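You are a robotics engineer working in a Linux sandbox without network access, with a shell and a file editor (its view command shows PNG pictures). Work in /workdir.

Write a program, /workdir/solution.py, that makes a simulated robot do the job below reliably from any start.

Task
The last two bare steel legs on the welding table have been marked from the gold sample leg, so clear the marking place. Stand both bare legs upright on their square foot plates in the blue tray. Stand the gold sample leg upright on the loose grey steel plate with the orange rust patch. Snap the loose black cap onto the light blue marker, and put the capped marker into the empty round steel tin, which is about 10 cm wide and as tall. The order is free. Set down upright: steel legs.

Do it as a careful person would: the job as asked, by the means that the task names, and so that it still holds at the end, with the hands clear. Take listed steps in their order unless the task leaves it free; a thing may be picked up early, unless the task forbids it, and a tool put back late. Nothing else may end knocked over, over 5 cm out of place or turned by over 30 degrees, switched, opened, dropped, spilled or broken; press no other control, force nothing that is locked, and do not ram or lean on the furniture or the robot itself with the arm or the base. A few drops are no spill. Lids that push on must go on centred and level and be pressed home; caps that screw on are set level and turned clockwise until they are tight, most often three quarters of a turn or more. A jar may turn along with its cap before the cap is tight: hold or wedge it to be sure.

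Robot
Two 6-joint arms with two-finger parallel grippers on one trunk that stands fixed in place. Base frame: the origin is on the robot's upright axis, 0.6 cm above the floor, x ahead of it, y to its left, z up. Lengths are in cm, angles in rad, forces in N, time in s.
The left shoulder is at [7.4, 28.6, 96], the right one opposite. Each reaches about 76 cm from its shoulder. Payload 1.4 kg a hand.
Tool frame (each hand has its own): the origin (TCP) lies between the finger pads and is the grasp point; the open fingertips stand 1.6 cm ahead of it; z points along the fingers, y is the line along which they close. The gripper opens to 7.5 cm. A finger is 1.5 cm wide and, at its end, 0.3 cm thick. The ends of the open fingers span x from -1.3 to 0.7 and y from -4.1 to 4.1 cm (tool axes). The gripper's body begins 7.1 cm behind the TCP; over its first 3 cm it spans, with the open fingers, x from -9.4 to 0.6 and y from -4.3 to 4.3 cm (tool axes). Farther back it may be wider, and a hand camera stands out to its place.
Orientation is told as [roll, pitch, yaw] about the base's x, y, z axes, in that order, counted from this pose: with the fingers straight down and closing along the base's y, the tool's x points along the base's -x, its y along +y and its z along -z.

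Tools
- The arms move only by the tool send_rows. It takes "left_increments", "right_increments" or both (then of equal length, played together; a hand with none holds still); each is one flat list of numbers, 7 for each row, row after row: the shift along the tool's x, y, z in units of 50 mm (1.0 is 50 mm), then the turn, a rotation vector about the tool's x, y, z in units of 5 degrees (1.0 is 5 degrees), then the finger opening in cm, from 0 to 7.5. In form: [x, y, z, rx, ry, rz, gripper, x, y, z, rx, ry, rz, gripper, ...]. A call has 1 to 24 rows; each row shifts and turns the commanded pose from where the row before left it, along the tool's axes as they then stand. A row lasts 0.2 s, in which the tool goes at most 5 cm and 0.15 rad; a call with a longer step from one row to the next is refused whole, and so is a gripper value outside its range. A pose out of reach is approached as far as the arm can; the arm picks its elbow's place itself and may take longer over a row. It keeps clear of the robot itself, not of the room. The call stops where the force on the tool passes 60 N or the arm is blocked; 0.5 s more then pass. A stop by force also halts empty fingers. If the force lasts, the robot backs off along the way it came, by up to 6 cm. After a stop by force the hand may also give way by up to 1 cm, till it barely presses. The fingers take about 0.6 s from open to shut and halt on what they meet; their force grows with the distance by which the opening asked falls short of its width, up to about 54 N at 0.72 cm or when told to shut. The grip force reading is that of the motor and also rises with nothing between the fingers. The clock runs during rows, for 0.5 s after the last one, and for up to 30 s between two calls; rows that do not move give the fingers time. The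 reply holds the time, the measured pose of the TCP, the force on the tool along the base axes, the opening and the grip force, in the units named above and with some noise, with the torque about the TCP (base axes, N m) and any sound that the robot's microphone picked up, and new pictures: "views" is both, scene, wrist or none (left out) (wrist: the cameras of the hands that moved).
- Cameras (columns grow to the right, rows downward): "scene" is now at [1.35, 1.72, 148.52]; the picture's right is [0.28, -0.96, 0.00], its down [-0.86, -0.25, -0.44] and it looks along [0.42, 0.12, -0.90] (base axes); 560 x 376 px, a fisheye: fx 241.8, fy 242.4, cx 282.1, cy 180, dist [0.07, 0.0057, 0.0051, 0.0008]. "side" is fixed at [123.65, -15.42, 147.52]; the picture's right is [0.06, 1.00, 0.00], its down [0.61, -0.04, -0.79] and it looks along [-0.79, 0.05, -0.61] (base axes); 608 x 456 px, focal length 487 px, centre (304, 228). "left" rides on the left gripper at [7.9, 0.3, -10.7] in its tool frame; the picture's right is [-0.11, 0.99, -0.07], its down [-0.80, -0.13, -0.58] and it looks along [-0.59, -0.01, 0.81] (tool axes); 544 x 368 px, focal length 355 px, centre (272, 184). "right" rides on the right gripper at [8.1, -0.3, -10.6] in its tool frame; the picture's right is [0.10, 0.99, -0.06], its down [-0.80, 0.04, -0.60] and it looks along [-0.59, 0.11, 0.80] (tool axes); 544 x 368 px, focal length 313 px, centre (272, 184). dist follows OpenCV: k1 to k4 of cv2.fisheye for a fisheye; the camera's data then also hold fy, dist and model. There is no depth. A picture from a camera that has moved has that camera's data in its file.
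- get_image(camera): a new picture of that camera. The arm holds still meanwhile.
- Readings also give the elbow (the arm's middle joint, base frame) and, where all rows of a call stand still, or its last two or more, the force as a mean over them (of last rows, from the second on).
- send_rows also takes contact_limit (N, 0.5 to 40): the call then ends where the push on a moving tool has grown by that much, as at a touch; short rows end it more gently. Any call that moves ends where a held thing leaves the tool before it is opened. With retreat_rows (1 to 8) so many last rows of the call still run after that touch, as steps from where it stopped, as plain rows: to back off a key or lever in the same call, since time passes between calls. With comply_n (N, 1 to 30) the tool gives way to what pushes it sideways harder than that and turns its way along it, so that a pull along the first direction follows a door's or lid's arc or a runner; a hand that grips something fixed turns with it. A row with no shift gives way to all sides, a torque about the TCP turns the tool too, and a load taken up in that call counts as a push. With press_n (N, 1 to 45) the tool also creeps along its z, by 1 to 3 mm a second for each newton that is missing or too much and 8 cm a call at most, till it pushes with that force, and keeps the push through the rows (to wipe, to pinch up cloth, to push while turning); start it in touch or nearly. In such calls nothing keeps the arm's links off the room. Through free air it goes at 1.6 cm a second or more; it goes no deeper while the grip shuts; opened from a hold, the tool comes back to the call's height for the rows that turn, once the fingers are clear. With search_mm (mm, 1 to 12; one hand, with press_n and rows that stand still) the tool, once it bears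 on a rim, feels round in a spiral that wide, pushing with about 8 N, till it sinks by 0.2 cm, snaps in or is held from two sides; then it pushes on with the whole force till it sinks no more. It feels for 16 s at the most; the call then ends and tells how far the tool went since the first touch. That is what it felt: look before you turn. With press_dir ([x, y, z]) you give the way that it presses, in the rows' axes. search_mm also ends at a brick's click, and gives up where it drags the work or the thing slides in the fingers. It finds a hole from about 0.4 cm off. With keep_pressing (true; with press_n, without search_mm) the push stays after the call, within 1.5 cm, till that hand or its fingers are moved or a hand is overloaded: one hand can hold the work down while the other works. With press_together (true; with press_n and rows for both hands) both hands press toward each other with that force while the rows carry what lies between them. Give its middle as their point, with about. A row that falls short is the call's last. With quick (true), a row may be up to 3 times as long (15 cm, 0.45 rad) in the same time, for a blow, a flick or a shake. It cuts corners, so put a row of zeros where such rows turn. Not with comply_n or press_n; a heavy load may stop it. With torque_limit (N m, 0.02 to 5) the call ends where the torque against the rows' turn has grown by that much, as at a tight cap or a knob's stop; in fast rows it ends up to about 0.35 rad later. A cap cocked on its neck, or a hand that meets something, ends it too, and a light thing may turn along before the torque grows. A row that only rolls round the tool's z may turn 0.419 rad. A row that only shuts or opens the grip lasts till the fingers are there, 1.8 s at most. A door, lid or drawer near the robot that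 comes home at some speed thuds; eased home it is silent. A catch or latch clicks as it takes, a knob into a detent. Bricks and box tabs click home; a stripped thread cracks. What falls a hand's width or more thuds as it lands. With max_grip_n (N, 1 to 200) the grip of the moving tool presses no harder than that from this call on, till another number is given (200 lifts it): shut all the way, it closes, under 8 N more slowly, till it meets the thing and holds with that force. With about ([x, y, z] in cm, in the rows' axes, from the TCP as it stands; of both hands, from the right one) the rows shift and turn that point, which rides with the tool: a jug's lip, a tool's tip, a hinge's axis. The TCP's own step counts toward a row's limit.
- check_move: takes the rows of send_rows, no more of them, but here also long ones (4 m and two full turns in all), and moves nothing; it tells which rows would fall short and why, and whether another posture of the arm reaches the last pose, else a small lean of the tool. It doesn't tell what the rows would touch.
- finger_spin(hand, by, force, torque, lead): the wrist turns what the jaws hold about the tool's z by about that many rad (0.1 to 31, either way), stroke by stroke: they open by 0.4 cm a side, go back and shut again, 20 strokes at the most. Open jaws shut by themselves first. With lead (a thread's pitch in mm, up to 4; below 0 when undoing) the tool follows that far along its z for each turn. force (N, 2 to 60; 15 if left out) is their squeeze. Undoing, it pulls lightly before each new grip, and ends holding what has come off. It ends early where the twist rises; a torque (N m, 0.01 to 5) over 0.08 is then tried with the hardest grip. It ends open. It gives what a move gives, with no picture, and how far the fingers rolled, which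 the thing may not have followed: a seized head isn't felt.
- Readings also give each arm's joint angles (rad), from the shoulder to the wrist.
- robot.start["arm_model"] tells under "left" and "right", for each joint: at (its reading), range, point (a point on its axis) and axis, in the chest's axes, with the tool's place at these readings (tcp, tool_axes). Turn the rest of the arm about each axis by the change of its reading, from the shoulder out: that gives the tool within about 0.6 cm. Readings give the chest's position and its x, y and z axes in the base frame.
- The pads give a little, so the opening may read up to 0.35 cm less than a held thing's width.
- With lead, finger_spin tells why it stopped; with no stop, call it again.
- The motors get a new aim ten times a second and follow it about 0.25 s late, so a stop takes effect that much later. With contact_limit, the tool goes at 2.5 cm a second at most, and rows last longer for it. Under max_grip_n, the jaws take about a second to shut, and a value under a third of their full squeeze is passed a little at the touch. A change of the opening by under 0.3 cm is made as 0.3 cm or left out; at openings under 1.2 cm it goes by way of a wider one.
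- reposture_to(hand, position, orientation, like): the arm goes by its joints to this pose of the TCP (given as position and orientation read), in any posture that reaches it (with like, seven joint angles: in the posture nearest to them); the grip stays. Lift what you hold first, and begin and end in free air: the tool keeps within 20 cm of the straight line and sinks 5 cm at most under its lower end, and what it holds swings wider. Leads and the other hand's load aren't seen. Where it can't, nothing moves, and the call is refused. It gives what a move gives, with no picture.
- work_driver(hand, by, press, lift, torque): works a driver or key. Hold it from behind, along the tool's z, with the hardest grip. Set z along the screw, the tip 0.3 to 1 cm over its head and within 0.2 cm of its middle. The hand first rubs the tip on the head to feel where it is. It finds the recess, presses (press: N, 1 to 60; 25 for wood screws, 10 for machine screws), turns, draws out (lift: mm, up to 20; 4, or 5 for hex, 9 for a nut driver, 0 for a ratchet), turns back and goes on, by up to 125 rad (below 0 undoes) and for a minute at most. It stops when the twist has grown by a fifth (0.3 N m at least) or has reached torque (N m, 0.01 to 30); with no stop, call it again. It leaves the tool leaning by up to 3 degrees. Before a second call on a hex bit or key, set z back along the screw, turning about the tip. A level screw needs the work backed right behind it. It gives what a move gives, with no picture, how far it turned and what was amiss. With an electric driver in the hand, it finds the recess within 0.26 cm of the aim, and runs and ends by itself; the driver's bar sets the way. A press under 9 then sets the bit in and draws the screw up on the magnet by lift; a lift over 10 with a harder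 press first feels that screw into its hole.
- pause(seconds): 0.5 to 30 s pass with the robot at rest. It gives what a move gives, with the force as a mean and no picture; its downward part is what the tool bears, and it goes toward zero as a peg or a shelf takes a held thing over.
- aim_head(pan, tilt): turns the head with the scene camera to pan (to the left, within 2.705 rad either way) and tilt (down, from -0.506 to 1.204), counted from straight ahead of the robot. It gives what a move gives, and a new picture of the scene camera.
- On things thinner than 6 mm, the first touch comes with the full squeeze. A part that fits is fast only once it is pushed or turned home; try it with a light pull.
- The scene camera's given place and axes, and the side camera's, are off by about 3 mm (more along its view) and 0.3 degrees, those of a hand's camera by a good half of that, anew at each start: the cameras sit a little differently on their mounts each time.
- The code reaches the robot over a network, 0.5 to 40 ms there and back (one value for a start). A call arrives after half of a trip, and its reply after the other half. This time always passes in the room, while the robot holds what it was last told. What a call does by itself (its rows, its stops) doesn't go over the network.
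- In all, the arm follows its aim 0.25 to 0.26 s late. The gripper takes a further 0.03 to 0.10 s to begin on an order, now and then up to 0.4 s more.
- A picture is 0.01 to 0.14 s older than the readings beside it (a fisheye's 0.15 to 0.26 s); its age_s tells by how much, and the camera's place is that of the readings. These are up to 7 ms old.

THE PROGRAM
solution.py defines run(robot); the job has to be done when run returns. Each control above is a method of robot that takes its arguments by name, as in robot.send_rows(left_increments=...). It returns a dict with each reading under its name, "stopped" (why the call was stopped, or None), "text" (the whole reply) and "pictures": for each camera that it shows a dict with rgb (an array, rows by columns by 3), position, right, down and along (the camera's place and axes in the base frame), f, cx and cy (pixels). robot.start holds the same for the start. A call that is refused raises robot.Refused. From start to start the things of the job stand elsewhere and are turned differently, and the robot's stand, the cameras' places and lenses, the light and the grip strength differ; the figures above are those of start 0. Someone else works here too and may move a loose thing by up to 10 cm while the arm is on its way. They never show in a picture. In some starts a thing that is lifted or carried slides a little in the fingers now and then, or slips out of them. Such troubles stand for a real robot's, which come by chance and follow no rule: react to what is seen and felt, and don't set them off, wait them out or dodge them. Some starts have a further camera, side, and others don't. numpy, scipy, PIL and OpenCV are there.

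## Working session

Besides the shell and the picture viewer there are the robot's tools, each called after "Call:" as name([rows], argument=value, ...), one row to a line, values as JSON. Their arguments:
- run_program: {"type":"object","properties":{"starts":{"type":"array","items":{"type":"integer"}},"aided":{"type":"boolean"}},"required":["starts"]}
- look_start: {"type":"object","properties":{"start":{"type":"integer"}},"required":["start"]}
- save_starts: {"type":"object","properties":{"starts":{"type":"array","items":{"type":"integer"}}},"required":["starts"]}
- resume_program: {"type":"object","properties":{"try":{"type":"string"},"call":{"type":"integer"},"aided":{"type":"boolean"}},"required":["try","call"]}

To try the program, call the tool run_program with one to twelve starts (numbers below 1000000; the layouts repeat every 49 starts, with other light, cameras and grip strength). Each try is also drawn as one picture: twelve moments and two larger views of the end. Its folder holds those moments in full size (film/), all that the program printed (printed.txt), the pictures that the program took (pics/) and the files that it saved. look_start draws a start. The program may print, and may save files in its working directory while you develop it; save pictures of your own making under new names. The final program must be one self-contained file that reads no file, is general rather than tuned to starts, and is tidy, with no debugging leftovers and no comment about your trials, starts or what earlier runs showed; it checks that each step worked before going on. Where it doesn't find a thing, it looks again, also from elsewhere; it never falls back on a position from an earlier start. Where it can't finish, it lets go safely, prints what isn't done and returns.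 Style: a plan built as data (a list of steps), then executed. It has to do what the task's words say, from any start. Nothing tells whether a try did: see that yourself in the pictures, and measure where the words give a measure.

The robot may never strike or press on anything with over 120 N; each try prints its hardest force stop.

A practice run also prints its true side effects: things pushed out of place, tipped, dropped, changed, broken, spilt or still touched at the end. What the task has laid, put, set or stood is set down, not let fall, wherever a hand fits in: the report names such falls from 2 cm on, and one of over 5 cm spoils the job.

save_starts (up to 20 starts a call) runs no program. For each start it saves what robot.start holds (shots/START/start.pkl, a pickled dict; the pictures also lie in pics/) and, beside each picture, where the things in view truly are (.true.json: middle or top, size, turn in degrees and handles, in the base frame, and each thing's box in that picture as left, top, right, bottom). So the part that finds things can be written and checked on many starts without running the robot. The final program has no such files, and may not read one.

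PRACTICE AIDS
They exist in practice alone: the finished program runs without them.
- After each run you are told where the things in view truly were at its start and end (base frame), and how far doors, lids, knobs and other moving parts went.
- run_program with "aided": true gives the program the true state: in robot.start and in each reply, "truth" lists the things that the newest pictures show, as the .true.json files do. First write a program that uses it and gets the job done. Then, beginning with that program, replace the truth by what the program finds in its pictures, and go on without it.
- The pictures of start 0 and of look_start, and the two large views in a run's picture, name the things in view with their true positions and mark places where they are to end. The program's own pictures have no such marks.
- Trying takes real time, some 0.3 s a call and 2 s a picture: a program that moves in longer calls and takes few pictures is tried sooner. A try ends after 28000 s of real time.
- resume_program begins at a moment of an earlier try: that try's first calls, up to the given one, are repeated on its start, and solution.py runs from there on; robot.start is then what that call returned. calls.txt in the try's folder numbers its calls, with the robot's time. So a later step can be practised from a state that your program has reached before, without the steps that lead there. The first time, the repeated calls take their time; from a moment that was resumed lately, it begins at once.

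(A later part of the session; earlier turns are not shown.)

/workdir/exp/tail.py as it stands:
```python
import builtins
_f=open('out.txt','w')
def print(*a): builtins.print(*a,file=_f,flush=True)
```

```bash
cd /workdir && cat src/60_plan* src/70_look*
```

```text
# ---------------------------------------------------------------- choosing grasps and places

LIFT = 3.0
CAP_ON_MARKER = flat(SEATED, 0, 0, np.pi)
FOOT_CORNERS = grid((-4.8, 4.8), (-4.8, 4.8), [0])


def backed(poses, distance=7.0):
    """The tool drawn back and up from a grasp."""
    return shifted(poses, distance * unit(UP - poses[..., :3, 2]))


@dataclass
class Goals:
    """Poses that a thing may be given, with their costs; it comes down to them from the hover height."""
    poses: np.ndarray
    costs: np.ndarray
    hover: float = LIFT
    opening: float = None
    step: float = 0.65

    def __post_init__(self):
        usable = np.isfinite(self.costs)
        self.poses, self.costs = self.poses[usable], self.costs[usable]


def capping_way(twist):
    """The cap's poses in the frame of the lying marker: over and at the start, slid onto the
    nose, and swung up, turning by twist on the way, until the marker stands on its butt."""
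    start, slid = (flat(x, 0, CAP_RADIUS - MARKER_RADIUS, np.pi) for x in (MARKER_HALF + CAP_HALF + 1.2, SEATED - 0.8))
    heel = np.array([-MARKER_HALF - 1.3, 0, -MARKER_RADIUS])
    swing = [frame(heel - (0.6 * np.sin(part * np.pi / 2), 0, 0),
                   turn(twist * part ** 2 * UP) @ turn((0, -part * np.pi / 2, 0))) @ frame(-heel) @ slid
             for part in np.linspace(0, 1, 25)]
    return np.array([shifted(start, 4 * UP), start, *swing])


CAPPING_WAYS = np.array([capping_way(twist) for twist in span(1.6, 0.4)])


def foot_gaps(first, second):
    """The gap between the feet of two legs, for each pair of their poses."""
    def one_way(a, b):
        corners = apply(inv(a)[:, None] @ b, FOOT_CORNERS)[..., :2]
        return np.maximum(corners.min(-2), -corners.max(-2)).max(-1) - 4.8
    return np.maximum(one_way(first, second), one_way(second, first).T)


class Planner:
    """Weighs the ways to take and to leave things. Cost tables run over arm, grasp and pose."""

    def __init__(self, scene):
        self.scene, self.arms = scene, list(scene.arms.values())
        self.ground = np.zeros((0, 2), np.float32)

    def note_ground(self):
        """Between the places where things have been seen to stand, there is table."""
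        self.ground = np.float32([*self.ground, *(thing.place[:2] for thing in self.scene.resting() if thing.sure)])

    def on_table(self, thing, step=4.0):
        hull = cv2.convexHull(self.ground)
        places = grid(*(np.arange(low, high, step) for low, high in zip(self.ground.min(0), self.ground.max(0))))
        places = places[[cv2.pointPolygonTest(hull, tuple(map(float, place)), True) > -1.5 for place in places]]
        poses = flat(*places.T[..., None], self.scene.table + thing.kind.rest, np.arange(0, 6.2, 0.3)).reshape(-1, 4, 4)
        room = clearance(carried(poses, thing.kind.grip.balls), self.scene.solids(but=[thing]))
        return Goals(poses, pinch(room, 1.5, 4.5) + 0.03 * norm(poses[:, :3, 3] - thing.place, axis=1),
                     step=0.65 if thing.kind.grip.weight else 0.4)

    def on_support(self, leg, support, poses, costs, hover):
        poses = support.pose @ poses
        room = clearance(carried(poses, leg.kind.grip.balls), self.scene.solids(but=[leg, support]))
        return Goals(poses, costs + pinch(room, 0.6, 3), hover, 5.0)

    def on_plate(self, leg, plate):
        x, y, yaw = grid(span(3, 1.5), span(1.2, 1.2), np.arange(24) * np.pi / 12).T
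        poses = flat(x, y, PLATE_TOP, yaw)
        overhang = (abs(apply(poses, FOOT_CORNERS)[..., :2]) - (7.5, 5.5)).max((1, 2))
        return self.on_support(leg, plate, poses, 5 * (overhang + 0.7) + 0.5 * abs(x), LIFT)

    def in_tray(self, leg, tray):
        x, y, yaw = grid((-7.5, -6, -3, 0, 3, 6, 7.5), (-5.4, -3, 0, 3, 5.4), np.arange(24) * np.pi / 12).T
        poses = flat(x, y, TRAY_FLOOR, yaw)
        margin = ((13.5, 10.5) - abs(apply(poses, FOOT_CORNERS)[..., :2])).min((1, 2))
        return self.on_support(leg, tray, poses, 1.5 * pinch(margin, 0.2, 2.4), 6.0)

    def sharing_tray(self, leg, tray, next_leg):
        """Places in the tray, each dearer by the best place that it leaves for the next leg."""
        goals, later = self.in_tray(leg, tray), self.in_tray(next_leg, tray)
        leaving = self.leaving(next_leg, later)
        taking = self.taking(next_leg)
        costs = (leaving + np.minimum(taking, next_leg.kind.grip.costs + 4)[..., None]).min((0, 1))
        left = (costs + pinch(foot_gaps(goals.poses, later.poses), 0.9, 3)).min(1)
        return replace(goals, costs=goals.costs + np.minimum(left, 30) - min(left.min(), 30))

    def in_tin(self, tin):
        """The capped marker standing aslant on the tin's floor, on either end."""
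        yaw, slope, flipped = grid(np.arange(0, 6.2, 0.26), (1.05, 1.2, 1.35), (0, 1)).T
        from_end = flat(np.where(flipped, CAPPED_END, MARKER_HALF), 0, 0, np.pi * flipped)
        foot = frame((-2.2, 0, TIN_FLOOR + 0.8), turn(np.outer(-slope, (0, 1, 0))))
        return Goals(tin.pose @ flat(0, 0, 0, yaw) @ foot @ from_end, 4 * (slope - 1.05), TIN_HEIGHT + 1, 3.0)

    def strain(self, arm, thing, grasps, goals):
        """The cost, by grasp and goal, of having the hand there and of coming and going."""
        tools = (goals.poses @ grasps[:, None]).reshape(-1, 4, 4)
        ways = np.stack([tools, backed(tools), shifted(tools, goals.hover * UP)], 1)
        space = self.scene.space(arm, goals.opening or thing.kind.grip.opening, but=[thing])
        return space.strain(ways).reshape(len(grasps), -1) + goals.costs

    def leaving(self, thing, goals, grasps=None):
        grasps = thing.kind.grip.grasps if grasps is None else grasps
        return np.array([self.strain(arm, thing, grasps, goals) for arm in self.arms])

    def taking(self, thing):
        if thing.holder:
            costs = np.full((len(self.arms), len(thing.kind.grip.grasps)), np.inf)
            costs[self.arms.index(thing.holder), thing.grasp] = 0
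            return costs
        return self.leaving(thing, Goals(thing.pose[None], np.zeros(1)))[..., 0] + thing.kind.grip.costs

    def capping(self, cap, marker, lanes, usable):
        """The cost, by arm, usable grasp, way and pose of the lying marker, of putting the cap on."""
        costs = np.full(usable.shape + (len(CAPPING_WAYS), len(lanes)), np.inf)
        stations = (lanes[:, None] @ CAPPING_WAYS[:, None, [-1, 0, 1, 2, 8, 14, 20]]).reshape(-1, 7, 4, 4)
        for arm, grasp in np.argwhere(usable):
            space = self.scene.space(self.arms[arm], 2 * CAP_RADIUS, but=[cap, marker])
            reach = norm(stations[:, 0, :2, 3] - space.kinematics.base[:2], axis=1)
            costs[arm, grasp].flat = space.strain(stations @ cap.kind.grip.grasps[grasp]) + 0.03 * reach
        pushed = carried(lanes @ frame((-2.5, 0, 0)), marker.kind.grip.balls)
        return costs + pinch(clearance(pushed, self.scene.solids(but=[cap, marker])), 0.5, 2.5)

    def after_capping(self, cap, tin):
        """The cost, by arm and grasp on the cap, of going on into the tin, if need be with a new grasp."""
        return np.minimum(self.leaving(cap, self.in_tin(tin), CAP_ON_MARKER @ cap.kind.grip.grasps).min(-1), 5)

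    def lanes(self, marker, cap, tin):
        """Where the marker may lie for capping; where it lies now comes first."""
        spots = self.on_table(marker, 3.0)
        poses = np.vstack([[marker.pose], spots.poses])
        rest = np.minimum(self.taking(cap), cap.kind.grip.costs + 7) + self.after_capping(cap, tin)
        costs = (self.capping(cap, marker, poses, rest < 10).min(2) + rest[..., None]).min((0, 1))
        return costs[0], Goals(spots.poses, spots.costs + costs[1:])

    def choose(self, thing, finish):
        """Arm and grasp for taking the thing, given what it costs to finish with each. Where it is
        better set down and taken anew on the way, the places for that come third."""
        taking = self.taking(thing)
        costs, stop = taking + finish, None
        least = taking.min() + (finish + thing.kind.grip.costs).min() + 2.5
        if costs.min() > least:
            spots = self.on_table(thing, 6.0)
            between = self.leaving(thing, replace(spots, costs=0 * spots.costs))
            onward = (between + (finish + thing.kind.grip.costs)[..., None]).min((0, 1)) + spots.costs + 2.5
            relayed = taking + (between + onward).min(-1, initial=np.inf)
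            if relayed.min() < costs.min():
                costs, stop = relayed, replace(spots, costs=onward)
        arm, grasp = cheapest(costs, f"way to handle the {thing.name}")
        return self.arms[arm], grasp, stop


def cheapest(costs, what):
    if not np.isfinite(costs).any():
        raise Setback(f"there is no {what}")
    return np.unravel_index(costs.argmin(), costs.shape)


# ---------------------------------------------------------------- going and looking

PARK = {"left": 2.2, "right": -2.2}
SIGHT = unit(np.array([0, -0.24, 1]))
OVER_ALL = LEG_HEIGHT + 1


class Worker:
    """Moves the hands about, looks for things, and takes them up and sets them down."""

    def __init__(self, robot, kinds):
        self.link = Link(robot)
        self.scene = Scene(self.link, kinds)
        self.planner = Planner(self.scene)
        self.arms = self.planner.arms

    def travel(self, arm, goal):
        thing = arm.held
        floor = self.scene.table + (0 if len(self.planner.ground) else OVER_ALL)
        space = self.scene.space(arm, max(arm.gap, arm.opening), floor, but=[thing])
        heavy = bool(thing and thing.kind.grip.weight)
        if thing:
            space.load = carried(thing.local, thing.kind.grip.balls)
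        for gap in (1.8, 1.0) if thing else (5.0, 2.5, 1.0):
            poses = space.route(arm.aim, goal, gap, level=heavy)
            if poses is not None:
                return arm.follow(poses)
        raise Setback(f"there is no free way for the {arm.side} arm")

    def park(self, but=None):
        for arm in self.arms:
            azimuth = PARK[arm.side]
            pose = hand_pose(arm.kinematics.base + (26 * np.cos(azimuth), 26 * np.sin(azimuth), 5), azimuth, 0.25)
            if arm is not but and apart(arm.aim, pose)[0] > 5:
                self.travel(arm, pose)

    def go(self, arm, goal):
        self.park(but=arm)
        self.travel(arm, goal)

    def viewpoints(self, arm, target, shunned):
        """Tool poses, high over all things, from which the hand's camera faces the target; with their costs."""
        heading, tilt, height = grid(np.arange(0, 6.2, 0.15), np.arange(-0.3, 0.9, 0.1), (4.5, 8)).T
        poses = hand_pose(np.outer(self.scene.table + OVER_ALL + height, UP), heading, tilt)
        cameras = poses @ arm.camera
        rays = cameras[:, :3, :3] @ SIGHT
        distances = (target[2] - cameras[:, 2, 3]) / rays[:, 2]
        eyes = target - distances[:, None] * rays
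        poses = shifted(poses, eyes - cameras[:, :3, 3])
        costs = self.scene.space(arm, OPEN, self.scene.table + OVER_ALL - 2).strain(poses[:, None])
        costs += 0.12 * distances + 0.25 * norm(arm.kinematics.angles(poses) - arm.goal, axis=1)
        blinds = self.scene.solids(but=[thing for thing in self.scene.resting() if norm(thing.place - target) < 4])
        for point in target + ring(3, 3, 0, 6):
            costs += 0.7 * np.any([solid.hides(eyes, point) for solid in blinds], 0)
        for eye in shunned:
            costs += 4 * np.exp(-(norm(eyes - eye, axis=1) / 14) ** 2)
        return poses, costs

    def look_at(self, target, shunned=(), arms=None):
        """Bring a hand's camera to bear on the target, away from the shunned viewpoints; tells which arm."""
        arms = arms or self.arms
        poses, costs = map(np.array, zip(*(self.viewpoints(arm, target, shunned) for arm in arms)))
        choice = cheapest(costs, "place to look from")
        arm = arms[choice[0]]
        arm.opening = OPEN
        self.go(arm, poses[choice])
        return arm

    def confirm(self, thing, arms=None):
        """Whether a hand's camera shows the whole thing at or near its supposed place."""
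        shunned = []
        for attempt in range(4):
            arm = self.look_at(thing.place, shunned, arms)
            before = thing.place
            match = self.scene.update(arm.side, thing)[thing]
            stayed = norm(thing.place - before) < 2.5
            thing.sure = bool(match.merit > 0.44 and match.shown > 0.65 and stayed)
            if thing.sure or attempt and match.merit < 0.38:
                break
            shunned.append((arm.pose @ arm.camera)[:3, 3])
        return thing.sure

    def middle(self):
        places = [thing.place for thing in self.scene.resting()]
        return np.mean(places or [(50, 0, self.scene.table)], 0)

    def spot(self, view, thing):
        """Poses, best first, where the head's picture seems to show the thing."""
        guesses = self.scene.guesses(view, thing, self.middle(), 70, self.scene.resting(but=[thing]))
        return [pose for score, pose in guesses[:3] if score > 0.2]

    def locate(self, thing):
        """Get a close look at the thing: where it was, where the head sees it, or wherever a hand does."""
        self.free_hands()
        if thing.known and self.confirm(thing):
            return
        start = thing.place if thing.known else 0.5 * self.middle()
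        thing.lose()
        self.park()
        for pose in self.spot(self.scene.view("scene"), thing):
            thing.rests(pose, 1.0)
            if self.confirm(thing):
                return
            thing.lose()
        places = self.middle() + grid(span(45, 15), span(45, 15), [0])
        for place in sorted(places[SHELF.distance(places + 8 * UP) > 1], key=lambda place: norm((place - start)[:2]))[:14]:
            with suppress(Setback):
                view = self.scene.view(self.look_at(place).side)
                self.scene.check(view)
                if self.scene.seek(view, thing, place, 22).good and self.confirm(thing):
                    return
            thing.lose()
        raise Setback(f"the {thing.name} is nowhere to be seen")

    def survey(self):
        """Find all the things with the head, and make sure of each with a hand's camera."""
        self.park()
        self.link.call("aim_head", pan=0.0, tilt=0.95)
        view, things = self.scene.view("scene"), list(self.scene.things.values())
        for thing in things:
            for pose in [] if thing.known else self.spot(view, thing)[:1]:
                thing.rests(pose, 1.0)
        self.scene.check(view)
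        for arm in self.arms:
            with suppress(Setback):
                self.scene.check(self.scene.view(self.look_at(self.middle(), arms=[arm]).side))
        for thing in sorted(things, key=lambda thing: not thing.known):
            if not thing.sure:
                self.locate(thing)
        self.planner.note_ground()

    def recheck(self, arm, thing, cameras, must_see=True):
        """Refine the thing's place from where the arm stands; a setback if it is no longer there."""
        before = thing.pose
        for camera in cameras:
            match = self.scene.update(camera)[thing]
            distance, angle = apart(before, thing.pose)
            if distance > 2.5 or angle > 0.3 and thing.kind.period > 1:
                raise Setback(f"the {thing.name} has moved")
            if match.good:
                return
            must_see = must_see or match.shown > 0.6 and match.merit < 0.33
        if must_see:
            thing.sure = False
            raise Setback(f"the {thing.name} isn't seen in its place")

    def take(self, arm, thing, grasp):
        grip = thing.kind.grip
        arm.opening = grip.opening
        self.go(arm, backed(thing.pose @ grip.grasps[grasp]))
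        self.recheck(arm, thing, (arm.side, "scene"))
        goal = thing.pose @ grip.grasps[grasp]
        arm.move(backed(goal, 5))
        arm.move(goal if grip.weight else shifted(goal, 0.8 * UP), 1)
        arm.settle()
        if not grip.weight and arm.touch(2.5, 0.4):
            self.scene.felt_table(arm)
        arm.fingers(0)
        if not 0.8 < arm.gap < 2.5:
            self.let_go(arm, grip.opening)
            raise Setback(f"the fingers missed the {thing.name}")
        thing.held_by(arm, grasp)
        arm.lift_point = apply(thing.local, [grip.balance])[0]
        arm.follow([arm.aim] * 3, grip.weight)
        arm.move(shifted(arm.aim, LIFT * UP), 0.7)
        if grip.weight:
            arm.weigh()

    def let_go(self, arm, opening):
        arm.follow([arm.aim] * 3, 0.0)
        arm.fingers(opening)
        arm.move(backed(arm.aim), 1)

    def put(self, arm, goals, support=None):
        """Set the held thing down at the best of the goals, which go with the support if that has shifted."""
        thing = arm.held
        grasp = inv(thing.local)
        pose = goals.poses[cheapest(self.planner.strain(arm, thing, grasp[None], goals)[0], f"place for the {thing.name}")]
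        self.go(arm, shifted(pose @ grasp, goals.hover * UP))
        if support:
            before = support.pose
            self.recheck(arm, support, (arm.side, "scene"), must_see=False)
            pose = support.pose @ inv(before) @ pose
        hover = shifted(pose @ grasp, goals.hover * UP)
        arm.move(hover)
        arm.settle(0.2)
        landed = arm.touch(goals.hover + 1.5, goals.step)
        if not landed or thing.place[2] > pose[2, 3] + 2:
            arm.move(hover)
            if support:
                support.sure = False
            raise Setback(f"the {thing.name} didn't come down where it should")
        pose = thing.pose
        thing.rests(pose, 0.7, support.kind.floor if support else 0)
        self.let_go(arm, goals.opening or thing.kind.grip.opening)

    def free_hands(self):
        for arm in self.arms:
            if arm.held:
                self.put(arm, self.planner.on_table(arm.held))

    def fetch(self, thing, finish):
        """Get the thing into a hand, with a grasp that suits what is to come; tells the arm."""
        for _ in range(4):
            if not thing.holder:
                self.locate(thing)
            arm, grasp, stop = self.planner.choose(thing, finish())
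            if not thing.holder:
                self.take(arm, thing, grasp)
            if not stop:
                return arm
            self.put(arm, stop)
        raise Setback(f"no fitting grasp was got on the {thing.name}")

    def bring(self, thing, goals, support=None):
        """Put the thing at one of the goals; these are worked out anew as the scene changes."""
        if support and not (support.sure and thing.holder):
            self.locate(support)
        arm = self.fetch(thing, lambda: self.planner.leaving(thing, goals()).min(-1, initial=np.inf))
        self.put(arm, goals(), support)

    def recover(self):
        """After a setback: note what has left the fingers, and draw the hands back."""
        for arm in self.arms:
            if arm.held and arm.gap < 0.6:
                arm.held.rests(arm.held.pose, 1.5)
                arm.move(backed(arm.aim, 3), lift=0.0)
```

```bash
cd /workdir && cat src/80_job* dev/tail.py dev/load.py dev/t_plan.py dev/t_cap.py dev/viz.py; ls runs
```

```text
# ---------------------------------------------------------------- the job

THINGS = {"blue tray": TRAY, "marker": MARKER, "gold leg": GOLD_LEG, "first bare leg": BARE_LEG,
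          "second bare leg": BARE_LEG, "rusty plate": PLATE, "tin": TIN, "cap": CAP}
PRESS_FORCES = range(3, 49, 3)


class Job(Worker):
    def __init__(self, robot):
        super().__init__(robot, THINGS)
        self.tray, self.marker, self.gold, *self.bare, self.plate, self.tin, self.cap = self.scene.things.values()
        self.stowed = False

    def surveyed(self):
        return len(self.planner.ground) > 0

    def stands_on(self, leg, support):
        """Whether the leg was last seen upright and within the support's edges."""
        if not (leg.sure and support.known) or leg.holder:
            return False
        corners = apply(inv(support.pose) @ leg.pose, FOOT_CORNERS)
        return bool((abs(corners[:, :2]) < ((15.3, 12.3) if support is self.tray else (9.7, 7.7))).all())

    def stand(self, leg, support):
        def goals():
            if support is self.plate:
                return self.planner.on_plate(leg, support)
            other, = (other for other in self.bare if other is not leg)
            if not other.known or self.stands_on(other, support):
                return self.planner.in_tray(leg, support)
            return self.planner.sharing_tray(leg, support, other)

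        self.bring(leg, goals, support)
        self.locate(leg)

    def capped(self):
        return self.marker.kind is CAPPED_MARKER

    def cap_marker(self):
        """Slide the cap onto the nose of the lying marker, stand the marker up by it, and press."""
        marker, cap, planner = self.marker, self.cap, self.planner
        self.locate(cap)
        self.locate(marker)
        as_it_lies, lanes = planner.lanes(marker, cap, self.tin)
        if as_it_lies > lanes.costs.min(initial=99) + 2.5:
            self.bring(marker, lambda: lanes)
            self.locate(marker)

        def capping():
            return planner.capping(cap, marker, marker.pose[None], np.ones((2, len(cap.kind.grip.grasps)), bool))[..., 0]

        arm = self.fetch(cap, lambda: capping().min(-1) + planner.after_capping(cap, self.tin))
        way = CAPPING_WAYS[cheapest(capping()[self.arms.index(arm), cap.grasp], "way to put the cap on")] @ inv(cap.local)
        self.go(arm, marker.pose @ way[0])
        self.recheck(arm, marker, (arm.side, "scene"))
        arm.move(shifted(marker.pose @ way[1], 0.8 * UP), 0.7)
        arm.settle()
        if not arm.touch(2.0, 0.4):
            raise Setback("the table wasn't felt")
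        way = marker.pose @ way
        way = shifted(way, (arm.pose[2, 3] + 0.08 - way[1, 2, 3]) * UP)
        arm.move(way[1])
        arm.settle(0.07)
        arm.move(way[2], 0.25)
        arm.follow(way[3:])
        self.press(arm, way)

    def press(self, arm, way):
        """Press the cap down on the standing marker till it snaps."""
        arm.lift_point = self.cap.local[:3, 3]
        upright, self.link.sounds = arm.aim, ""
        for force in PRESS_FORCES:
            astray = arm.pose[:3, 3] - upright[:3, 3]
            if "snap" in self.link.sounds or norm(astray[:2]) > 2.5 or astray[2] < -1.5 - 0.05 * force:
                break
            arm.follow([shifted(upright, min(astray[2], 0) * UP)] * 2, -force)
        arm.follow(np.array([blend(arm.aim, upright, part) for part in np.linspace(0, 1, 10)]), 0.0)
        if "snap" not in self.link.sounds:
            arm.follow(way[:2:-1])
            arm.move(way[1], 0.7)
            arm.move(way[0])
            raise Setback("the cap didn't snap on")
        grasp = self.cap.grasp
        self.cap.lose()
        self.marker.kind = CAPPED_MARKER
        self.marker.held_by(arm, grasp)
        arm.move(shifted(arm.aim, 2 * UP), 0.7)

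    def in_tin(self):
        return self.stowed

    def stow_marker(self):
        self.bring(self.marker, lambda: self.planner.in_tin(self.tin), self.tin)
        self.marker.lose()
        self.locate(self.tin)
        self.stowed = True


@dataclass
class Step:
    name: str
    do: object
    done: object
    arguments: tuple = ()


def plan(job):
    first, second = job.bare
    return [Step("find the things", job.survey, job.surveyed),
            Step("stand the first bare leg in the tray", job.stand, job.stands_on, (first, job.tray)),
            Step("stand the second bare leg in the tray", job.stand, job.stands_on, (second, job.tray)),
            Step("snap the cap onto the marker", job.cap_marker, job.capped),
            Step("put the capped marker into the tin", job.stow_marker, job.in_tin),
            Step("stand the gold leg on the rusty plate", job.stand, job.stands_on, (job.gold, job.plate))]


def run(robot):
    job = Job(robot)
    steps = plan(job)
    for step in steps:
        for _ in range(4):
            if step.done(*step.arguments):
                break
            try:
                job.recover()
                step.do(*step.arguments)
            except Setback as setback:
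                print(f"{step.name}: {setback}")
        if not step.done(*step.arguments):
            break
    undone = [step.name for step in steps if not step.done(*step.arguments)]
    print("Not done: " + "; ".join(undone) if undone else "All steps are done.")


# ================================================================ development only
import builtins,pickle,time,traceback
np.set_printoptions(precision=2,suppress=True,linewidth=200)
_f=open('out.txt','w');_T={};_L=[];_S={'n':0,'t':0,'v':0}
def dbg(*a): builtins.print('[%d %.0f]'%(_S['n'],_S['t']),*a,file=_f,flush=True)
def print(*a): builtins.print('[%d]'%_S['n'],*a);dbg('PRINT',*a)
_call=Link.call
def call(s,name,**k):
    r=_call(s,name,**k);_S['n']+=1;_S['t']=s.reading['time']
    for t in r.get('truth') or []:
        if 'centre' in t: _T[t['name']]=dict(t,n=_S['n'])
    _L.append((name,k,r))
    if r.get('heard'): dbg('HEARD',r['heard'])
    if r.get('stopped'): dbg('STOP',r['text'])
    return r
Link.call=call
def terr(t):
    N={'blue tray':['blue steel tray'],'gold leg':['gold sample leg'],'tin':['quench tin'],'cap':['marker cap']}.get(t.name,['fresh steel leg','marked steel leg'] if 'bare' in t.name else [t.name])
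    C=[_T[n] for n in N if n in _T]
    if not C or not t.known: return ''
    c=min(C,key=lambda c:norm(t.place[:2]-c['centre'][:2]));y=np.radians(c['yaw'])+('marker' in c['name'])*np.pi/2
    return ' e%.1f/%d'%(norm(t.place[:2]-c['centre'][:2]),np.degrees(wrap(yaw_of(t.pose)-y,t.kind.period if t.name!='cap' else 2*np.pi)))+('t%d'%c['tilt'] if c['tilt'] not in(0,90) else '')
def sn(t): return t.name.split()[0 if 'leg' in t.name else -1]
_view=Scene.view
def view(s,camera):
    v=_view(s,camera);v.rgb=s.link.reading['pictures'][camera]['rgb'];v.n=_S['n'];_S['view']=v;return v
Scene.view=view
def draw(s,v,M,tag):
    dbg(tag,v.camera,'z%.1f'%s.table,' | '.join('%s %d%% %.2f%s%s'%(sn(t),100*m.shown,m.merit,'' if m.good else '!!',terr(t)) for t,m in M.items() if m.shown))
    im=np.ascontiguousarray(np.asarray(v.rgb,np.uint8)[...,::-1]);im[v.free<.5]=im[v.free<.5]*.8+np.float32([25,0,25])
    for t in s.things.values():
        if not t.known: continue
        col=(255,255,0) if t not in M else (0,255,0) if M[t].good else (0,0,255)
        for q in v.pixels(apply(s.relative(v,t,s.estimate.mean),s.edges(v,t,s.estimate.mean)[0])):
            q=q*.5+q.mean(0)*.5
            if abs(q).max()<2000: cv2.line(im,*[tuple(x) for x in np.round(q*16).astype(int)],col,1,cv2.LINE_AA,4)
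    cv2.imwrite('v%03d_%s.jpg'%(v.n,v.camera),im)
_check=Scene.check
def check(s,v):
    M=_check(s,v);draw(s,v,M,'check');v.M=M;return M
Scene.check=check
_seek=Scene.seek
def seek(s,v,t,around,radius,match=None):
    p=t.pose if t.known else None;m=_seek(s,v,t,around,radius,match)
    if m is not match and m.good: dbg('  seek moved',t.name,'by',np.array(apart(p,t.pose)) if p is not None else '','to',t.place);draw(s,v,{**getattr(v,'M',{}),t:m},'  seek')
    return m
Scene.seek=seek
def short(x): return x.name if isinstance(x,Thing) else x.side if isinstance(x,Arm) else str(x) if isinstance(x,(int,float,np.integer,bool)) else ''
def traced(cls,name,after=False):
    f=getattr(cls,name)
    def g(s,*a,**k):
        if not after: dbg('>',name,*map(short,a))
        r=f(s,*a,**k)
        if after: dbg('   ',s.side,name,*map(short,a),'->',r,'at',s.pose[:3,3],'htl',np.array(hand_turns(s.pose)),'err',(s.pose-s.aim)[:3,3],'lift %.1f gap %.2f'%(s.lift,s.gap))
        return r
    setattr(cls,name,g)
for n in ('take','put','locate'): traced(Worker,n)
for n in ('stand','cap_marker','press','stow_marker'): traced(Job,n)
for n in ('touch','fingers','weigh','settle'): traced(Arm,n,True)
_follow=Arm.follow
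def follow(s,poses,lift=None):
    _follow(s,poses,lift)
    if lift is not None and lift<0: dbg('    press',lift,s.pose[:3,3],(s.pose-s.aim)[:3,3],(1000*(s.angles-s.goal)).round(),s.link.reading[s.side+'_force'],s.gap)
Arm.follow=follow
def tell(job,tag):
    if _T and 'side' in job.link.robot.start['pictures']:
        job.link.call('get_image',camera='side');a,b=_T['marker'],_T['marker cap']
        dbg('    TRUE',tag,a['centre'],a['tilt'],b['centre'],b['tilt'],'dist %.2f'%norm(np.subtract(a['centre'],b['centre'])))
_press=Job.press
def press(s,arm,*a):
    tell(s,'before');draw(s.scene,s.scene.view(arm.side),{},'pic');_press(s,arm,*a);tell(s,'after')
Job.press=press
_run=run
def run(robot):
    t0=time.process_time();_L.append(('start',{},robot.start))
    try: _run(robot)
    except Exception: dbg(traceback.format_exc());raise
    finally: pickle.dump(_L,open('log.pkl','wb'));dbg('cpu %.0f'%(time.process_time()-t0))
import glob,sys,pickle,time,json,os
sys.path.insert(0,'/workdir/dev')
for _f in sorted(glob.glob('/workdir/src/*.py')): exec(compile(open(_f).read(),_f,'exec'))
from viz import montage
from truth import truth,start
np.set_printoptions(precision=2,suppress=True,linewidth=200)
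def jac(K,a):
    M=K.pose(a);o=[]
    for i in range(6):
        b=a.copy();b[i]+=1e-4;N=K.pose(b)
        o.append(np.r_[(N-M)[:3,3]/100,turn_vector(N[:3,:3]@M[:3,:3].T)]/1e-4)
    return np.array(o).T
def runs(pat): return sorted(glob.glob(f'/workdir/runs/{pat}'),key=lambda f:(f.split('/')[-1][:3],int(f.split('start')[-1].split('_')[0])))
def log(r): return pickle.load(open(r+'/log.pkl','rb'))
def bgr(x): return np.ascontiguousarray(np.clip(x,0,255).astype(np.uint8)[...,::-1])
NAMES={'blue steel tray':TRAY,'quench tin':TIN,'gold sample leg':GOLD_LEG,'rusty plate':PLATE,'fresh steel leg':BARE_LEG,'marked steel leg':BARE_LEG,'marker':MARKER,'marker cap':CAP}
def tpose(t):
    n=t['name'];y=np.radians(t['yaw'])
    if 'top' in t: return flat(*np.subtract(t['top'],[0,0,.27]),y)
    if 'marker' in n: return flat(*t['centre'],y+np.pi/2)
    return flat(*np.subtract(t['centre'],[0,0,t['size'][2]/2]),y)
class Fake:
    def __init__(s,st): s.reading=dict(st)
    def call(s,n,**k): return s.reading
def perr(A,B,kind): return norm((A-B)[:2,3]),abs(np.degrees(wrap(yaw_of(A)-yaw_of(B),kind.period)))*(kind.period>1)
def overlay(sc,v,rgb,things,S=1,cols=None):
    im=bgr(rgb);im[v.free<.5]=im[v.free<.5]//2+np.uint8([40,0,40]);im=cv2.resize(im,None,fx=S,fy=S,interpolation=cv2.INTER_CUBIC)
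    for t in things:
        e=sc.edges(v,t,sc.estimate.mean)[0]
        for q in v.pixels(apply(sc.relative(v,t,sc.estimate.mean),e)):
            q=q*.7+q.mean(0)*.3
            if abs(q).max()<2000: cv2.line(im,*[tuple(x) for x in np.round(((q+.5)*S-.5)*16).astype(int)],cols[t] if cols else (0,255,0),1,cv2.LINE_AA,4)
    return im
exec(open('/workdir/dev/load.py').read())
from multiprocessing import Pool
def one(s):
    T={t['name']:tpose(t) for t in truth(s).values() if t['name'] in NAMES}
    for r in runs('0*'):
        if int(r.split('start')[-1].split('_')[0])%49==s and os.path.exists(r+'/log.pkl') and len(T)<8:
            for n,k,x in log(r):
                for t in x.get('truth') or []:
                    if t['name'] in NAMES: T.setdefault(t['name'],tpose(t))
    if len(T)<8: return '%d missing %s'%(s,set(NAMES)-set(T))
    sc=Scene(Fake(start(s)),NAMES);sc.estimate.mean[0]=T['quench tin'][2,3]-72;t0=time.time()
    for sd,a in sc.arms.items():
        az=1.6 if sd=='left' else -1.6;P=hand_pose(a.kinematics.base+(27*np.cos(az),27*np.sin(az),5),az,.25)
        sc.link.reading[sd+'_position']=P[:3,3];sc.link.reading[sd+'_orientation']=Rotation.from_matrix(P[:3,:3]@FINGERS_DOWN).as_euler('xyz')
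    for n,t in sc.things.items(): t.rests(T[n],.1);t.sure=True
    pl=Planner(sc);pl.note_ground();o='%2d'%s
    tray,tin,gold,plate,fresh,marked,marker,cap=sc.things.values()
    def move(t,G,fin=None):
        o=''
        for i in range(3):
            f=pl.leaving(t,G).min(-1,initial=np.inf);tk=pl.taking(t)
            a,g,stop=pl.choose(t,f);GG=stop or G
            c=pl.strain(a,t,g[None],GG)[0];i=c.argmin();gi=abs(t.kind.grip.grasps-g).sum((1,2)).argmin()
            t.rests(GG.poses[i],.1);o+=' %s t%.1f %.1f>%.1f'%(a.side[0],hand_turns(g)[1],tk[pl.arms.index(a),gi],c[i])
            if not stop: return o
        return o+' LOOP'
    def lane():
        fin=pl.leaving(cap,pl.in_tin(tin),CAP_ON_MARKER@CAP.grip.grasps).min(-1);tk=pl.taking(cap);rest=tk+np.minimum(fin,7)
        G=pl.on_table(marker,3.);G=Goals(G.poses,np.where(norm(G.poses[:,:3,3]-marker.place,axis=1)<25,G.costs,np.inf))
        c=(pl.capping(cap,marker,G.poses,np.isfinite(rest)).min(2)+rest[...,None]).min((0,1))
        o=move(marker,replace(G,costs=G.costs+c));c=pl.capping(cap,marker,marker.pose[None],np.isfinite(rest))[...,0];a,g,w=cheapest(c+rest[...,None],'x');c=c[...,w]
        return o+' w%d'%(w-4)+' cap %s h%.0f t%.1f %.1f %.1f %.1f at %s y%.1f'%('lr'[a],*hand_turns(CAP.grip.grasps[g])[:2],tk[a,g],c[a,g],fin[a,g],marker.place[:2].round(),yaw_of(marker.pose))
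    for f in (lambda:move(fresh,pl.sharing_tray(fresh,tray,marked)),lambda:move(marked,pl.in_tray(marked,tray)),lane,lambda:(marker.lose(),cap.lose(),move(gold,pl.on_plate(gold,plate)))[2]):
        try: o+=' |'+f()
        except Setback as e: o+=' | FAIL '+str(e)[12:]
    return o+' %ds'%(time.time()-t0)
for o in Pool(2).imap(one,[int(a) for a in sys.argv[1:]] or range(49)): print(o,flush=True)
exec(open('/workdir/dev/load.py').read())
ims=[];lab=[]
for r in runs('006*')+runs('012*'):
    for n,k,x in log(r):
        for cam,p in (x.get('pictures') or {}).items():
            T={t['name']:t for t in x.get('truth') or []}
            if cam in SIDES and 'marker cap' in T and len(x['pictures'])==1 and 'box' in T['marker cap']:
                t=T['marker cap'];b=t['box'];P=tpose(t);e=apply(inv(P),[p['position']])[0]
                if b[0]<3 or b[1]<3 or b[2]>540 or norm(e)>34: continue
                c=((b[0]+b[2])/2,(b[1]+b[3])/2);w=int(max(b[2]-b[0],b[3]-b[1])*1.2)
                im=cv2.getRectSubPix(bgr(p['rgb']),(w,w),c);im=cv2.resize(im,(200,200),interpolation=cv2.INTER_CUBIC);im=(255*(im/255.)**.55).astype(np.uint8)
                v=View(cam,p);q=v.pixels(apply(inv(v.told_pose)@P,[(0,0,0),(1,0,0)]));d=unit(q[1]-q[0])
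                cv2.circle(im,tuple((100+92*d).astype(int)),4,(0,0,255),-1)
                ims.append(im);lab.append('%d %.0f'%(np.degrees(np.arccos(unit(e)[0])),norm(e)))
o=np.argsort([int(l.split()[0]) for l in lab])[:45];print(len(ims))
montage([ims[i] for i in o],9,'tmp/m.jpg',1,[lab[i] for i in o])
import cv2,numpy as np,glob,sys
def montage(ims,cols,out,scale=1,labels=None):
    h=max(i.shape[0] for i in ims);w=max(i.shape[1] for i in ims)
    rows=(len(ims)+cols-1)//cols
    M=np.zeros((rows*h,cols*w,3),np.uint8)
    for k,i in enumerate(ims):
        if i.ndim==2: i=cv2.cvtColor(i,cv2.COLOR_GRAY2BGR)
        y,x=k//cols*h,k%cols*w
        M[y:y+i.shape[0],x:x+i.shape[1]]=i
    if scale!=1: M=cv2.resize(M,None,fx=scale,fy=scale,interpolation=cv2.INTER_AREA if scale<1 else cv2.INTER_CUBIC)
    if labels:
        for k,l in enumerate(labels):
            p=(int(k%cols*w*scale)+3,int(k//cols*h*scale)+13)
            cv2.putText(M,str(l),p,0,.45,(0,0,0),3);cv2.putText(M,str(l),p,0,.45,(0,255,255),1)
    cv2.imwrite(out,M,[cv2.IMWRITE_JPEG_QUALITY,93])
if __name__=='__main__':
    fs=sys.argv[3:]
    montage([cv2.imread(f) for f in fs],int(sys.argv[1]),'/workdir/tmp/m.jpg',float(sys.argv[2]),[f.split('/')[-1][:-4] for f in fs])
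004_start0
005_start3
005_start4
006_start0
006_start1
006_start11
006_start2
006_start27
006_start3
006_start4
006_start5
006_start6
006_start7
006_start8
006_start9
007_start3
007_start8
008_start3
008_start8
009_start6
009_start7
010_start108
010_start109
010_start110
010_start111
010_start112
010_start113
010_start114
010_start115
010_start116
010_start125
010_start139
010_start141
011_start0
011_start7
012_start3
```

```bash
cd /workdir && ls runs/012_start3 runs/012_start3/pics | head -150 | tr '\n' ' '; echo; grep -v settle runs/012_start3/out.txt | cut -c1-190 | sed -n 1,125p
```

```text
runs/012_start3: calls.txt film film.png log.pkl out.txt pics printed.txt solution.py v006_scene.jpg v010_left.jpg v017_right.jpg v019_right.jpg v021_right.jpg v023_right.jpg v028_left.jpg v033_right.jpg v036_right.jpg v041_left.jpg v043_left.jpg v046_left.jpg v048_left.jpg v050_left.jpg v051_scene.jpg v066_left.jpg v067_scene.jpg v089_left.jpg v091_left.jpg v097_right.jpg v099_right.jpg v115_right.jpg v116_scene.jpg v153_left.jpg v159_right.jpg v161_right.jpg v178_right.jpg v179_scene.jpg v213_left.jpg v219_right.jpg v221_right.jpg v240_right.jpg v241_scene.jpg v263_right.jpg v265_right.jpg v267_right.jpg v269_right.jpg v271_right.jpg v299_right.jpg v301_right.jpg v303_right.jpg v319_right.jpg v320_scene.jpg v335_right.jpg v363_right.jpg v365_right.jpg v367_right.jpg v369_right.jpg v386_right.jpg v387_scene.jpg v406_right.jpg v433_right.jpg v435_right.jpg v438_right.jpg v440_right.jpg v442_right.jpg v457_right.jpg v458_scene.jpg v475_right.jpg v500_right.jpg v502_right.jpg v504_right.jpg v506_right.jpg v509_right.jpg v524_right.jpg v525_scene.jpg v543_right.jpg  runs/012_start3/pics: 000_left.json 000_left.png 000_right.json 000_right.png 000_scene.json 000_scene.png 000_side.json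 000_side.png 008_scene.json 008_scene.png 009_scene.json 009_scene.png 015_left.json 015_left.png 025_right.json 025_right.png 028_right.json 028_right.png 030_right.json 030_right.png 033_right.json 033_right.png 040_left.json 040_left.png 047_right.json 047_right.png 051_right.json 051_right.png 058_left.json 058_left.png 061_left.json 061_left.png 064_left.json 064_left.png 067_left.json 067_left.png 069_left.json 069_left.png 070_scene.json 070_scene.png 087_left.json 087_left.png 088_scene.json 088_scene.png 113_left.json 113_left.png 115_left.json 115_left.png 123_right.json 123_right.png 125_right.json 125_right.png 143_right.json 143_right.png 144_scene.json 144_scene.png 184_left.json 184_left.png 191_right.json 191_right.png 194_right.json 194_right.png 212_right.json 212_right.png 213_scene.json 213_scene.png 249_left.json 249_left.png 256_right.json 256_right.png 258_right.json 258_right.png 
[6 20] check scene z71.8 tray 100% 0.61 | marker 100% 0.67 e0.5/0 | gold 54% 0.46 e1.3/-3 | first 100% 0.56 e0.7/0 | second 100% 0.34!! e1.6/104 | plate 100% 0.56 e0.2/0 | tin 100% 0.47 e0.2
[10 41] check left z72.1 tray 75% 0.55 e0.3/0 | marker 100% 0.63 e0.4/0 | gold 68% 0.36!! e1.5/-3 | second 91% 0.34!! e1.6/104 | plate 58% 0.63 e0.2/0
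[17 67] check right z72.4 tray 63% 0.55 e0.4/0 | marker 100% 0.62 e0.3/0 | second 20% 0.31!! e1.6/104 | tin 20% 0.50 e0.3/-2 | cap 100% 0.58 e0.4/-179
[17 67] > locate blue tray
[19 71] check right z72.4 tray 78% 0.55 e0.4/0 | gold 28% 0.61 e1.5/-2 | second 11% 0.48 e1.0/108
[19 71] > locate marker
[21 76] check right z72.4 tray 43% 0.44 e0.4/0 | marker 100% 0.62 e0.3/0 | tin 67% 0.55 e0.3/-2 | cap 100% 0.60 e0.4/-179
[21 76] > locate gold leg
[23 81] check right z72.4 tray 43% 0.51 e0.4/0 | gold 68% 0.36!! e1.6/-2 | second 87% 0.33!! e0.8/108
[23 81]   seek moved gold leg by [1.37 0.06] to [ 73.91 -31.83  72.35]
[23 81]   seek right z72.4 tray 43% 0.51 e0.4/0 | gold 84% 0.49 e0.3/0 | second 87% 0.33!! e0.8/108
[23 81]   seek moved second bare leg by [0.78 1.87] to [ 62.1  -25.6   72.32]
[23 81]   seek right z72.3 tray 43% 0.51 e0.4/0 | gold 84% 0.49 e0.3/0 | second 78% 0.56 e0.2/1
[23 81] > locate first bare leg
[28 103] check left z72.4 first 100% 0.60 e0.4/0
[28 103] > locate second bare leg
[33 124] check right z72.4 tray 46% 0.51 e0.3/0 | gold 88% 0.57 e0.2/0 | second 100% 0.56 e0.2/1
[33 124] > locate rusty plate
[36 133] check right z72.4 second 34% 0.50 e0.2/1 | plate 91% 0.62 e0.3/0
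[36 133] > locate tin
[41 151] check left z72.3 tin 100% 0.56 e0.2/-2 | cap 100% 0.56 e0.3/179
[41 151] > locate cap
[43 154] check left z72.4 marker 100% 0.63 e0.2/0 | tin 53% 0.48 e0.3/-2 | cap 100% 0.54 e0.2/-179
[43 154] > stand first bare leg blue tray
[43 154] > locate blue tray
[46 162] check left z72.4 tray 79% 0.57 e0.3/0 | gold 78% 0.55 e0.2/0 | second 33% 0.47 e0.1/0
[46 162] > locate first bare leg
[48 168] check left z72.4 tray 16% 0.31!! e0.3/0 | first 100% 0.57 e0.4/0
[48 168] > take left first bare leg 98
[50 175] check left z72.4 tray 16% 0.51 e0.3/0
[51 175] check scene z72.4 tray 100% 0.58 e0.3/0 | marker 100% 0.63 e0.3/0 | gold 94% 0.60 e0.1/0 | first 81% 0.51 e0.4/0 | second 100% 0.50 e0.0/0 | plate 100% 0.55 e0.2/0 | tin 100% 0.44 e
[57 185]     left fingers 0 -> None at [57.39 30.23 86.12] htl [-0.24  1.2   0.  ] err [-0.08 -0.1  -0.07] lift 0.0 gap 1.60
[64 195]     left weigh -> None at [57.28 30.27 89.  ] htl [-0.24  1.2   0.  ] err [-0.19 -0.06 -0.19] lift 8.2 gap 1.60
[64 195] > put left  blue tray
[66 200] check left z72.3 gold 30% 0.60 e0.1/-1 | second 30% 0.58 e0.1/0
[67 200] check scene z72.3 tray 87% 0.54 e0.3/0 | marker 100% 0.64 e0.4/0 | gold 94% 0.61 e0.1/-1 | second 100% 0.49 e0.1/0 | plate 100% 0.55 e0.1/0 | tin 100% 0.45 e0.2/-2 | cap 100% 0.61 e
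[84 226]     left touch 7.5 0.65 -> True at [66.68 -3.27 86.63] htl [-1.09  1.21  0.  ] err [-0.09 -0.11 -0.2 ] lift 8.2 gap 1.60
[86 230]     left fingers 5.0 -> None at [66.53 -3.07 86.21] htl [-1.08  1.19 -0.01] err [-0.24  0.09 -0.62] lift 0.0 gap 5.00
[87 232] > locate first bare leg
[89 237] check left z72.3 tray 77% 0.59 e0.2/0 | first 100% 0.50 e0.3/0 | second 63% 0.60 e0.1/0
[89 237] > stand second bare leg blue tray
[89 237] > locate blue tray
[91 241] check left z72.3 tray 79% 0.58 e0.1/0 | gold 13% 0.45 e0.1/-1 | first 100% 0.48 e0.2/0 | second 84% 0.62 e0.1/0
[91 241] > locate second bare leg
[97 266] check right z72.3 tray 39% 0.49 e0.2/0 | gold 88% 0.55 e0.1/0 | first 69% 0.42!! e0.3/0 | second 100% 0.56 e0.1/0
[97 266] > take right second bare leg 18
[99 272] check right z72.4 tray 25% 0.51 e0.3/0 | gold 12% 0.51 e0.0/0 | first 36% 0.48 e0.3/0 | second 19% 0.49 e0.1/0
[103 279]     right fingers 0 -> None at [ 59.67 -31.07  86.1 ] htl [0.35 1.05 0.  ] err [ 0.02 -0.02 -0.09] lift 0.0 gap 1.58
[112 292]     right weigh -> None at [ 59.88 -31.01  89.1 ] htl [ 0.35  1.06 -0.01] err [ 0.23  0.04 -0.08] lift 8.8 gap 1.58
[112 292] > put right  blue tray
[115 298] check right z72.4 
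[116 298] check scene z72.4 tray 97% 0.54 e0.3/0 | marker 100% 0.66 e0.4/0 | gold 44% 0.56 e0.1/0 | first 100% 0.45 e0.2/0 | plate 100% 0.55 e0.2/0 | tin 100% 0.50 e0.2/-2 | cap 100% 0.60 e0
[130 319]     right touch 7.5 0.65 -> True at [ 72.59 -13.7   89.25] htl [ 0.49  1.07 -0.01] err [0.29 0.06 0.22] lift 8.8 gap 1.58
[131 321] PRINT stand the second bare leg in the tray: the second bare leg didn't come down where it should
[131 321] > stand second bare leg blue tray
[131 321] > locate blue tray
[131 321] > put right 
[144 342]     right touch 4.5 0.65 -> True at [ 58.3  -25.33  86.57] htl [ 0.6   1.06 -0.01] err [0.32 0.15 0.03] lift 8.8 gap 1.58
[146 346]     right fingers 7.0 -> None at [ 58.07 -25.42  86.19] htl [ 0.6   1.05 -0.  ] err [ 0.1   0.06 -0.35] lift 0.0 gap 6.97
[153 372] check left z72.4 tray 79% 0.57 e0.2/0 | gold 20% 0.47 e0.1/0 | first 100% 0.49 e0.2/0 | second 91% 0.58 e0.2/0
[153 372] > locate second bare leg
[159 397] check right z72.4 tray 63% 0.56 e0.3/0 | marker 41% 0.56 e0.2/-1 | gold 52% 0.55 e0.1/0 | first 13% 0.43 e0.2/0 | second 100% 0.57 e0.1/0
[159 397] > take right second bare leg 18
[161 403] check right z72.5 tray 29% 0.51 e0.3/0 | gold 24% 0.63 e0.1/0 | first 38% 0.49 e0.2/1 | second 19% 0.49 e0.1/0
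[168 414]     right fingers 0 -> None at [ 58.13 -25.36  86.14] htl [ 0.6   1.05 -0.  ] err [ 0.06  0.05 -0.11] lift 0.0 gap 1.58
[176 425]     right weigh -> None at [ 58.15 -25.45  89.05] htl [ 0.6   1.05 -0.  ] err [ 0.08 -0.04 -0.19] lift 8.8 gap 1.58
[176 425] > put right  blue tray
[178 430] check right z72.5 
[179 430] check scene z72.5 tray 97% 0.55 e0.3/0 | marker 100% 0.66 e0.3/0 | gold 43% 0.56 e0.1/0 | first 100% 0.45 e0.2/1 | plate 100% 0.55 e0.2/0 | tin 100% 0.51 e0.3/-2 | cap 100% 0.60 e0
[190 446]     right touch 7.5 0.65 -> True at [ 72.5  -13.64  91.22] htl [ 0.48  1.06 -0.01] err [0.19 0.13 0.15] lift 8.8 gap 1.58
[191 447] PRINT stand the second bare leg in the tray: the second bare leg didn't come down where it should
[191 447] > stand second bare leg blue tray
[191 447] > locate blue tray
[191 447] > put right 
[204 468]     right touch 4.5 0.65 -> True at [ 58.36 -25.42  86.51] htl [ 0.6   1.06 -0.01] err [ 0.39  0.07 -0.1 ] lift 8.8 gap 1.58
[206 473]     right fingers 7.0 -> None at [ 58.19 -25.49  86.19] htl [ 0.6   1.05 -0.  ] err [ 0.22 -0.01 -0.42] lift 0.0 gap 7.04
[213 498] check left z72.5 tray 75% 0.59 e0.2/0 | gold 17% 0.44 e0.1/0 | first 100% 0.50 e0.2/0 | second 88% 0.57 e0.1/-1
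[213 498] > locate second bare leg
[219 524] check right z72.5 tray 63% 0.55 e0.3/0 | marker 41% 0.56 e0.2/0 | gold 52% 0.56 e0.1/0 | first 12% 0.41!! e0.2/0 | second 100% 0.57 e0.1/0
[219 524] > take right second bare leg 18
[221 530] check right z72.5 tray 29% 0.54 e0.3/0 | gold 24% 0.63 e0.2/0 | first 38% 0.48 e0.2/1 | second 19% 0.50 e0.1/0
[228 541]     right fingers 0 -> None at [ 58.13 -25.39  86.13] htl [0.6  1.05 0.  ] err [-0.04  0.02 -0.13] lift 0.0 gap 1.58
[238 554]     right weigh -> None at [ 58.3  -25.42  89.02] htl [ 0.6   1.05 -0.  ] err [ 0.12 -0.01 -0.24] lift 8.8 gap 1.58
[238 554] > put right  blue tray
[240 559] check right z72.5 
[241 559] check scene z72.5 tray 97% 0.54 e0.3/0 | marker 100% 0.66 e0.3/0 | gold 44% 0.59 e0.1/0 | first 100% 0.45 e0.2/1 | plate 100% 0.56 e0.1/0 | tin 100% 0.50 e0.3/-2 | cap 100% 0.60 e0
[258 585]     right touch 7.5 0.65 -> True at [ 72.87 -13.66  88.01] htl [ 0.49  1.07 -0.02] err [0.5  0.12 0.83] lift 8.8 gap 1.58
[260 589]     right fingers 5.0 -> None at [ 72.37 -13.74  86.75] htl [0.48 1.05 0.  ] err [-0.    0.04 -0.43] lift 0.0 gap 4.98
[261 591] > locate second bare leg
[263 595] check right z72.5 tray 90% 0.57 e0.4/0 | gold 73% 0.52 e0.1/0 | first 72% 0.43 e0.2/1 | second 100% 0.48 e0.3/0
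[263 595] > cap_marker
[263 595] > locate cap
[265 601] check right z72.4 marker 77% 0.56 e0.2/0 | tin 60% 0.53 e0.2/-1 | cap 100% 0.58 e0.3/-179
[265 601] > locate marker
[267 604] check right z72.4 tray 53% 0.49 e0.3/0 | marker 100% 0.62 e0.1/0 | first 20% 0.40!! e0.2/1 | tin 60% 0.61 e0.2/-1 | cap 100% 0.60 e0.2/-179
[267 604] > locate marker
[269 608] check right z72.4 tray 53% 0.50 e0.3/0 | marker 100% 0.62 e0.1/0 | first 20% 0.41!! e0.2/1 | tin 60% 0.61 e0.2/-1 | cap 100% 0.60 e0.3/-179
[269 608] > take right marker 4
[271 613] check right z72.4 tray 41% 0.59 e0.3/0 | marker 77% 0.58 e0.2/0 | second 12% 0.37!! e0.2/0 | cap 44% 0.40!! e0.3/-179
[281 628]     right touch 2.5 0.4 -> True at [41.98 -0.1  74.37] htl [0.25 0.4  0.  ] err [-0.01  0.08  0.02] lift 0.0 gap 3.98
[282 629]     right fingers 0 -> None at [42.12  0.03 74.35] htl [0.25 0.4  0.01] err [0.12 0.16 0.04] lift 0.0 gap 1.19
[284 633] > put right  
[294 651]     right touch 4.5 0.65 -> True at [ 50.55 -12.66  74.16] htl [-1.19  0.4   0.  ] err [ 0.08 -0.09  0.04] lift 0.0 gap 1.19
[296 655]     right fingers 4.0 -> None at [ 50.46 -12.69  74.17] htl [-1.18  0.4  -0.  ] err [-0.   -0.12  0.05] lift 0.0 gap 4.00
[297 657] > locate marker
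[299 661] check right z72.5 tray 60% 0.59 e0.3/0 | marker 100% 0.65 e0.1/-179 | gold 75% 0.60 e0.0/0 | first 15% 0.41!! e0.1/1 | second 57% 0.50 e0.1/0
[299 661] > locate cap
[301 666] check right z72.5 tray 45% 0.57 e0.3/0 | marker 63% 0.59 e0.1/-179 | first 19% 0.31!! e0.1/1 | plate 45% 0.52 e0.2/0 | tin 86% 0.57 e0.2/-2 | cap 100% 0.57 e0.2/-179
[301 666] > take right cap 8
[303 672] check right z72.5 cap 100% 0.52 e0.2/-179
[313 686]     right touch 2.5 0.4 -> True at [36.39  5.74 74.57] htl [-0.   -0.05  0.  ] err [ 0.07 -0.    0.13] lift 0.0 gap 4.00
[314 688]     right fingers 0 -> None at [36.34  5.81 74.36] htl [-0.   -0.05  0.  ] err [0.04 0.03 0.12] lift 0.0 gap 1.55
[319 698] check right z72.6 gold 41% 0.55 e0.1/0
[320 698] check scene z72.6 tray 95% 0.58 e0.2/0 | marker 100% 0.68 e0.0/179 | gold 62% 0.54 e0.0/0 | first 100% 0.44 e0.1/1 | second 93% 0.42 e0.1/0 | plate 100% 0.55 e0.2/0 | tin 100% 0.52
[328 710]     right touch 2.0 0.4 -> True at [ 55.01 -23.47  74.33] htl [-1.19 -0.05 -0.  ] err [ 0.01 -0.07  0.14] lift 0.0 gap 1.55
[334 724]     TRUE before [49.3, -9.9, 73.6] 90 [47.9, -5.9, 84.5] 179 dist 11.69
[335 724] pic right z72.6 
[335 724] > press right 
[336 726]     press -3 [46.33 -5.77 84.03] [-0.3  -0.28 -1.42] [ 1. 25.  0. 29.  5. -1.] [0.5, 0.2, -0.7] 1.55
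[337 728]     press -6 [46.04 -6.11 82.04] [-0.59 -0.62 -1.99] [ 0. 27.  8. 55. 10. -4.] [0.2, 0.8, 2.7] 1.55
[342 742] PRINT snap the cap onto the marker: the cap didn't snap on
[342 742] > cap_marker
[342 742] > locate cap
[342 742] > put right 
[358 771]     right touch 4.5 0.4 -> True at [42.86 -3.18 74.48] htl [ 1.96 -0.05 -0.  ] err [0.08 0.15 0.01] lift 0.0 gap 1.51
```

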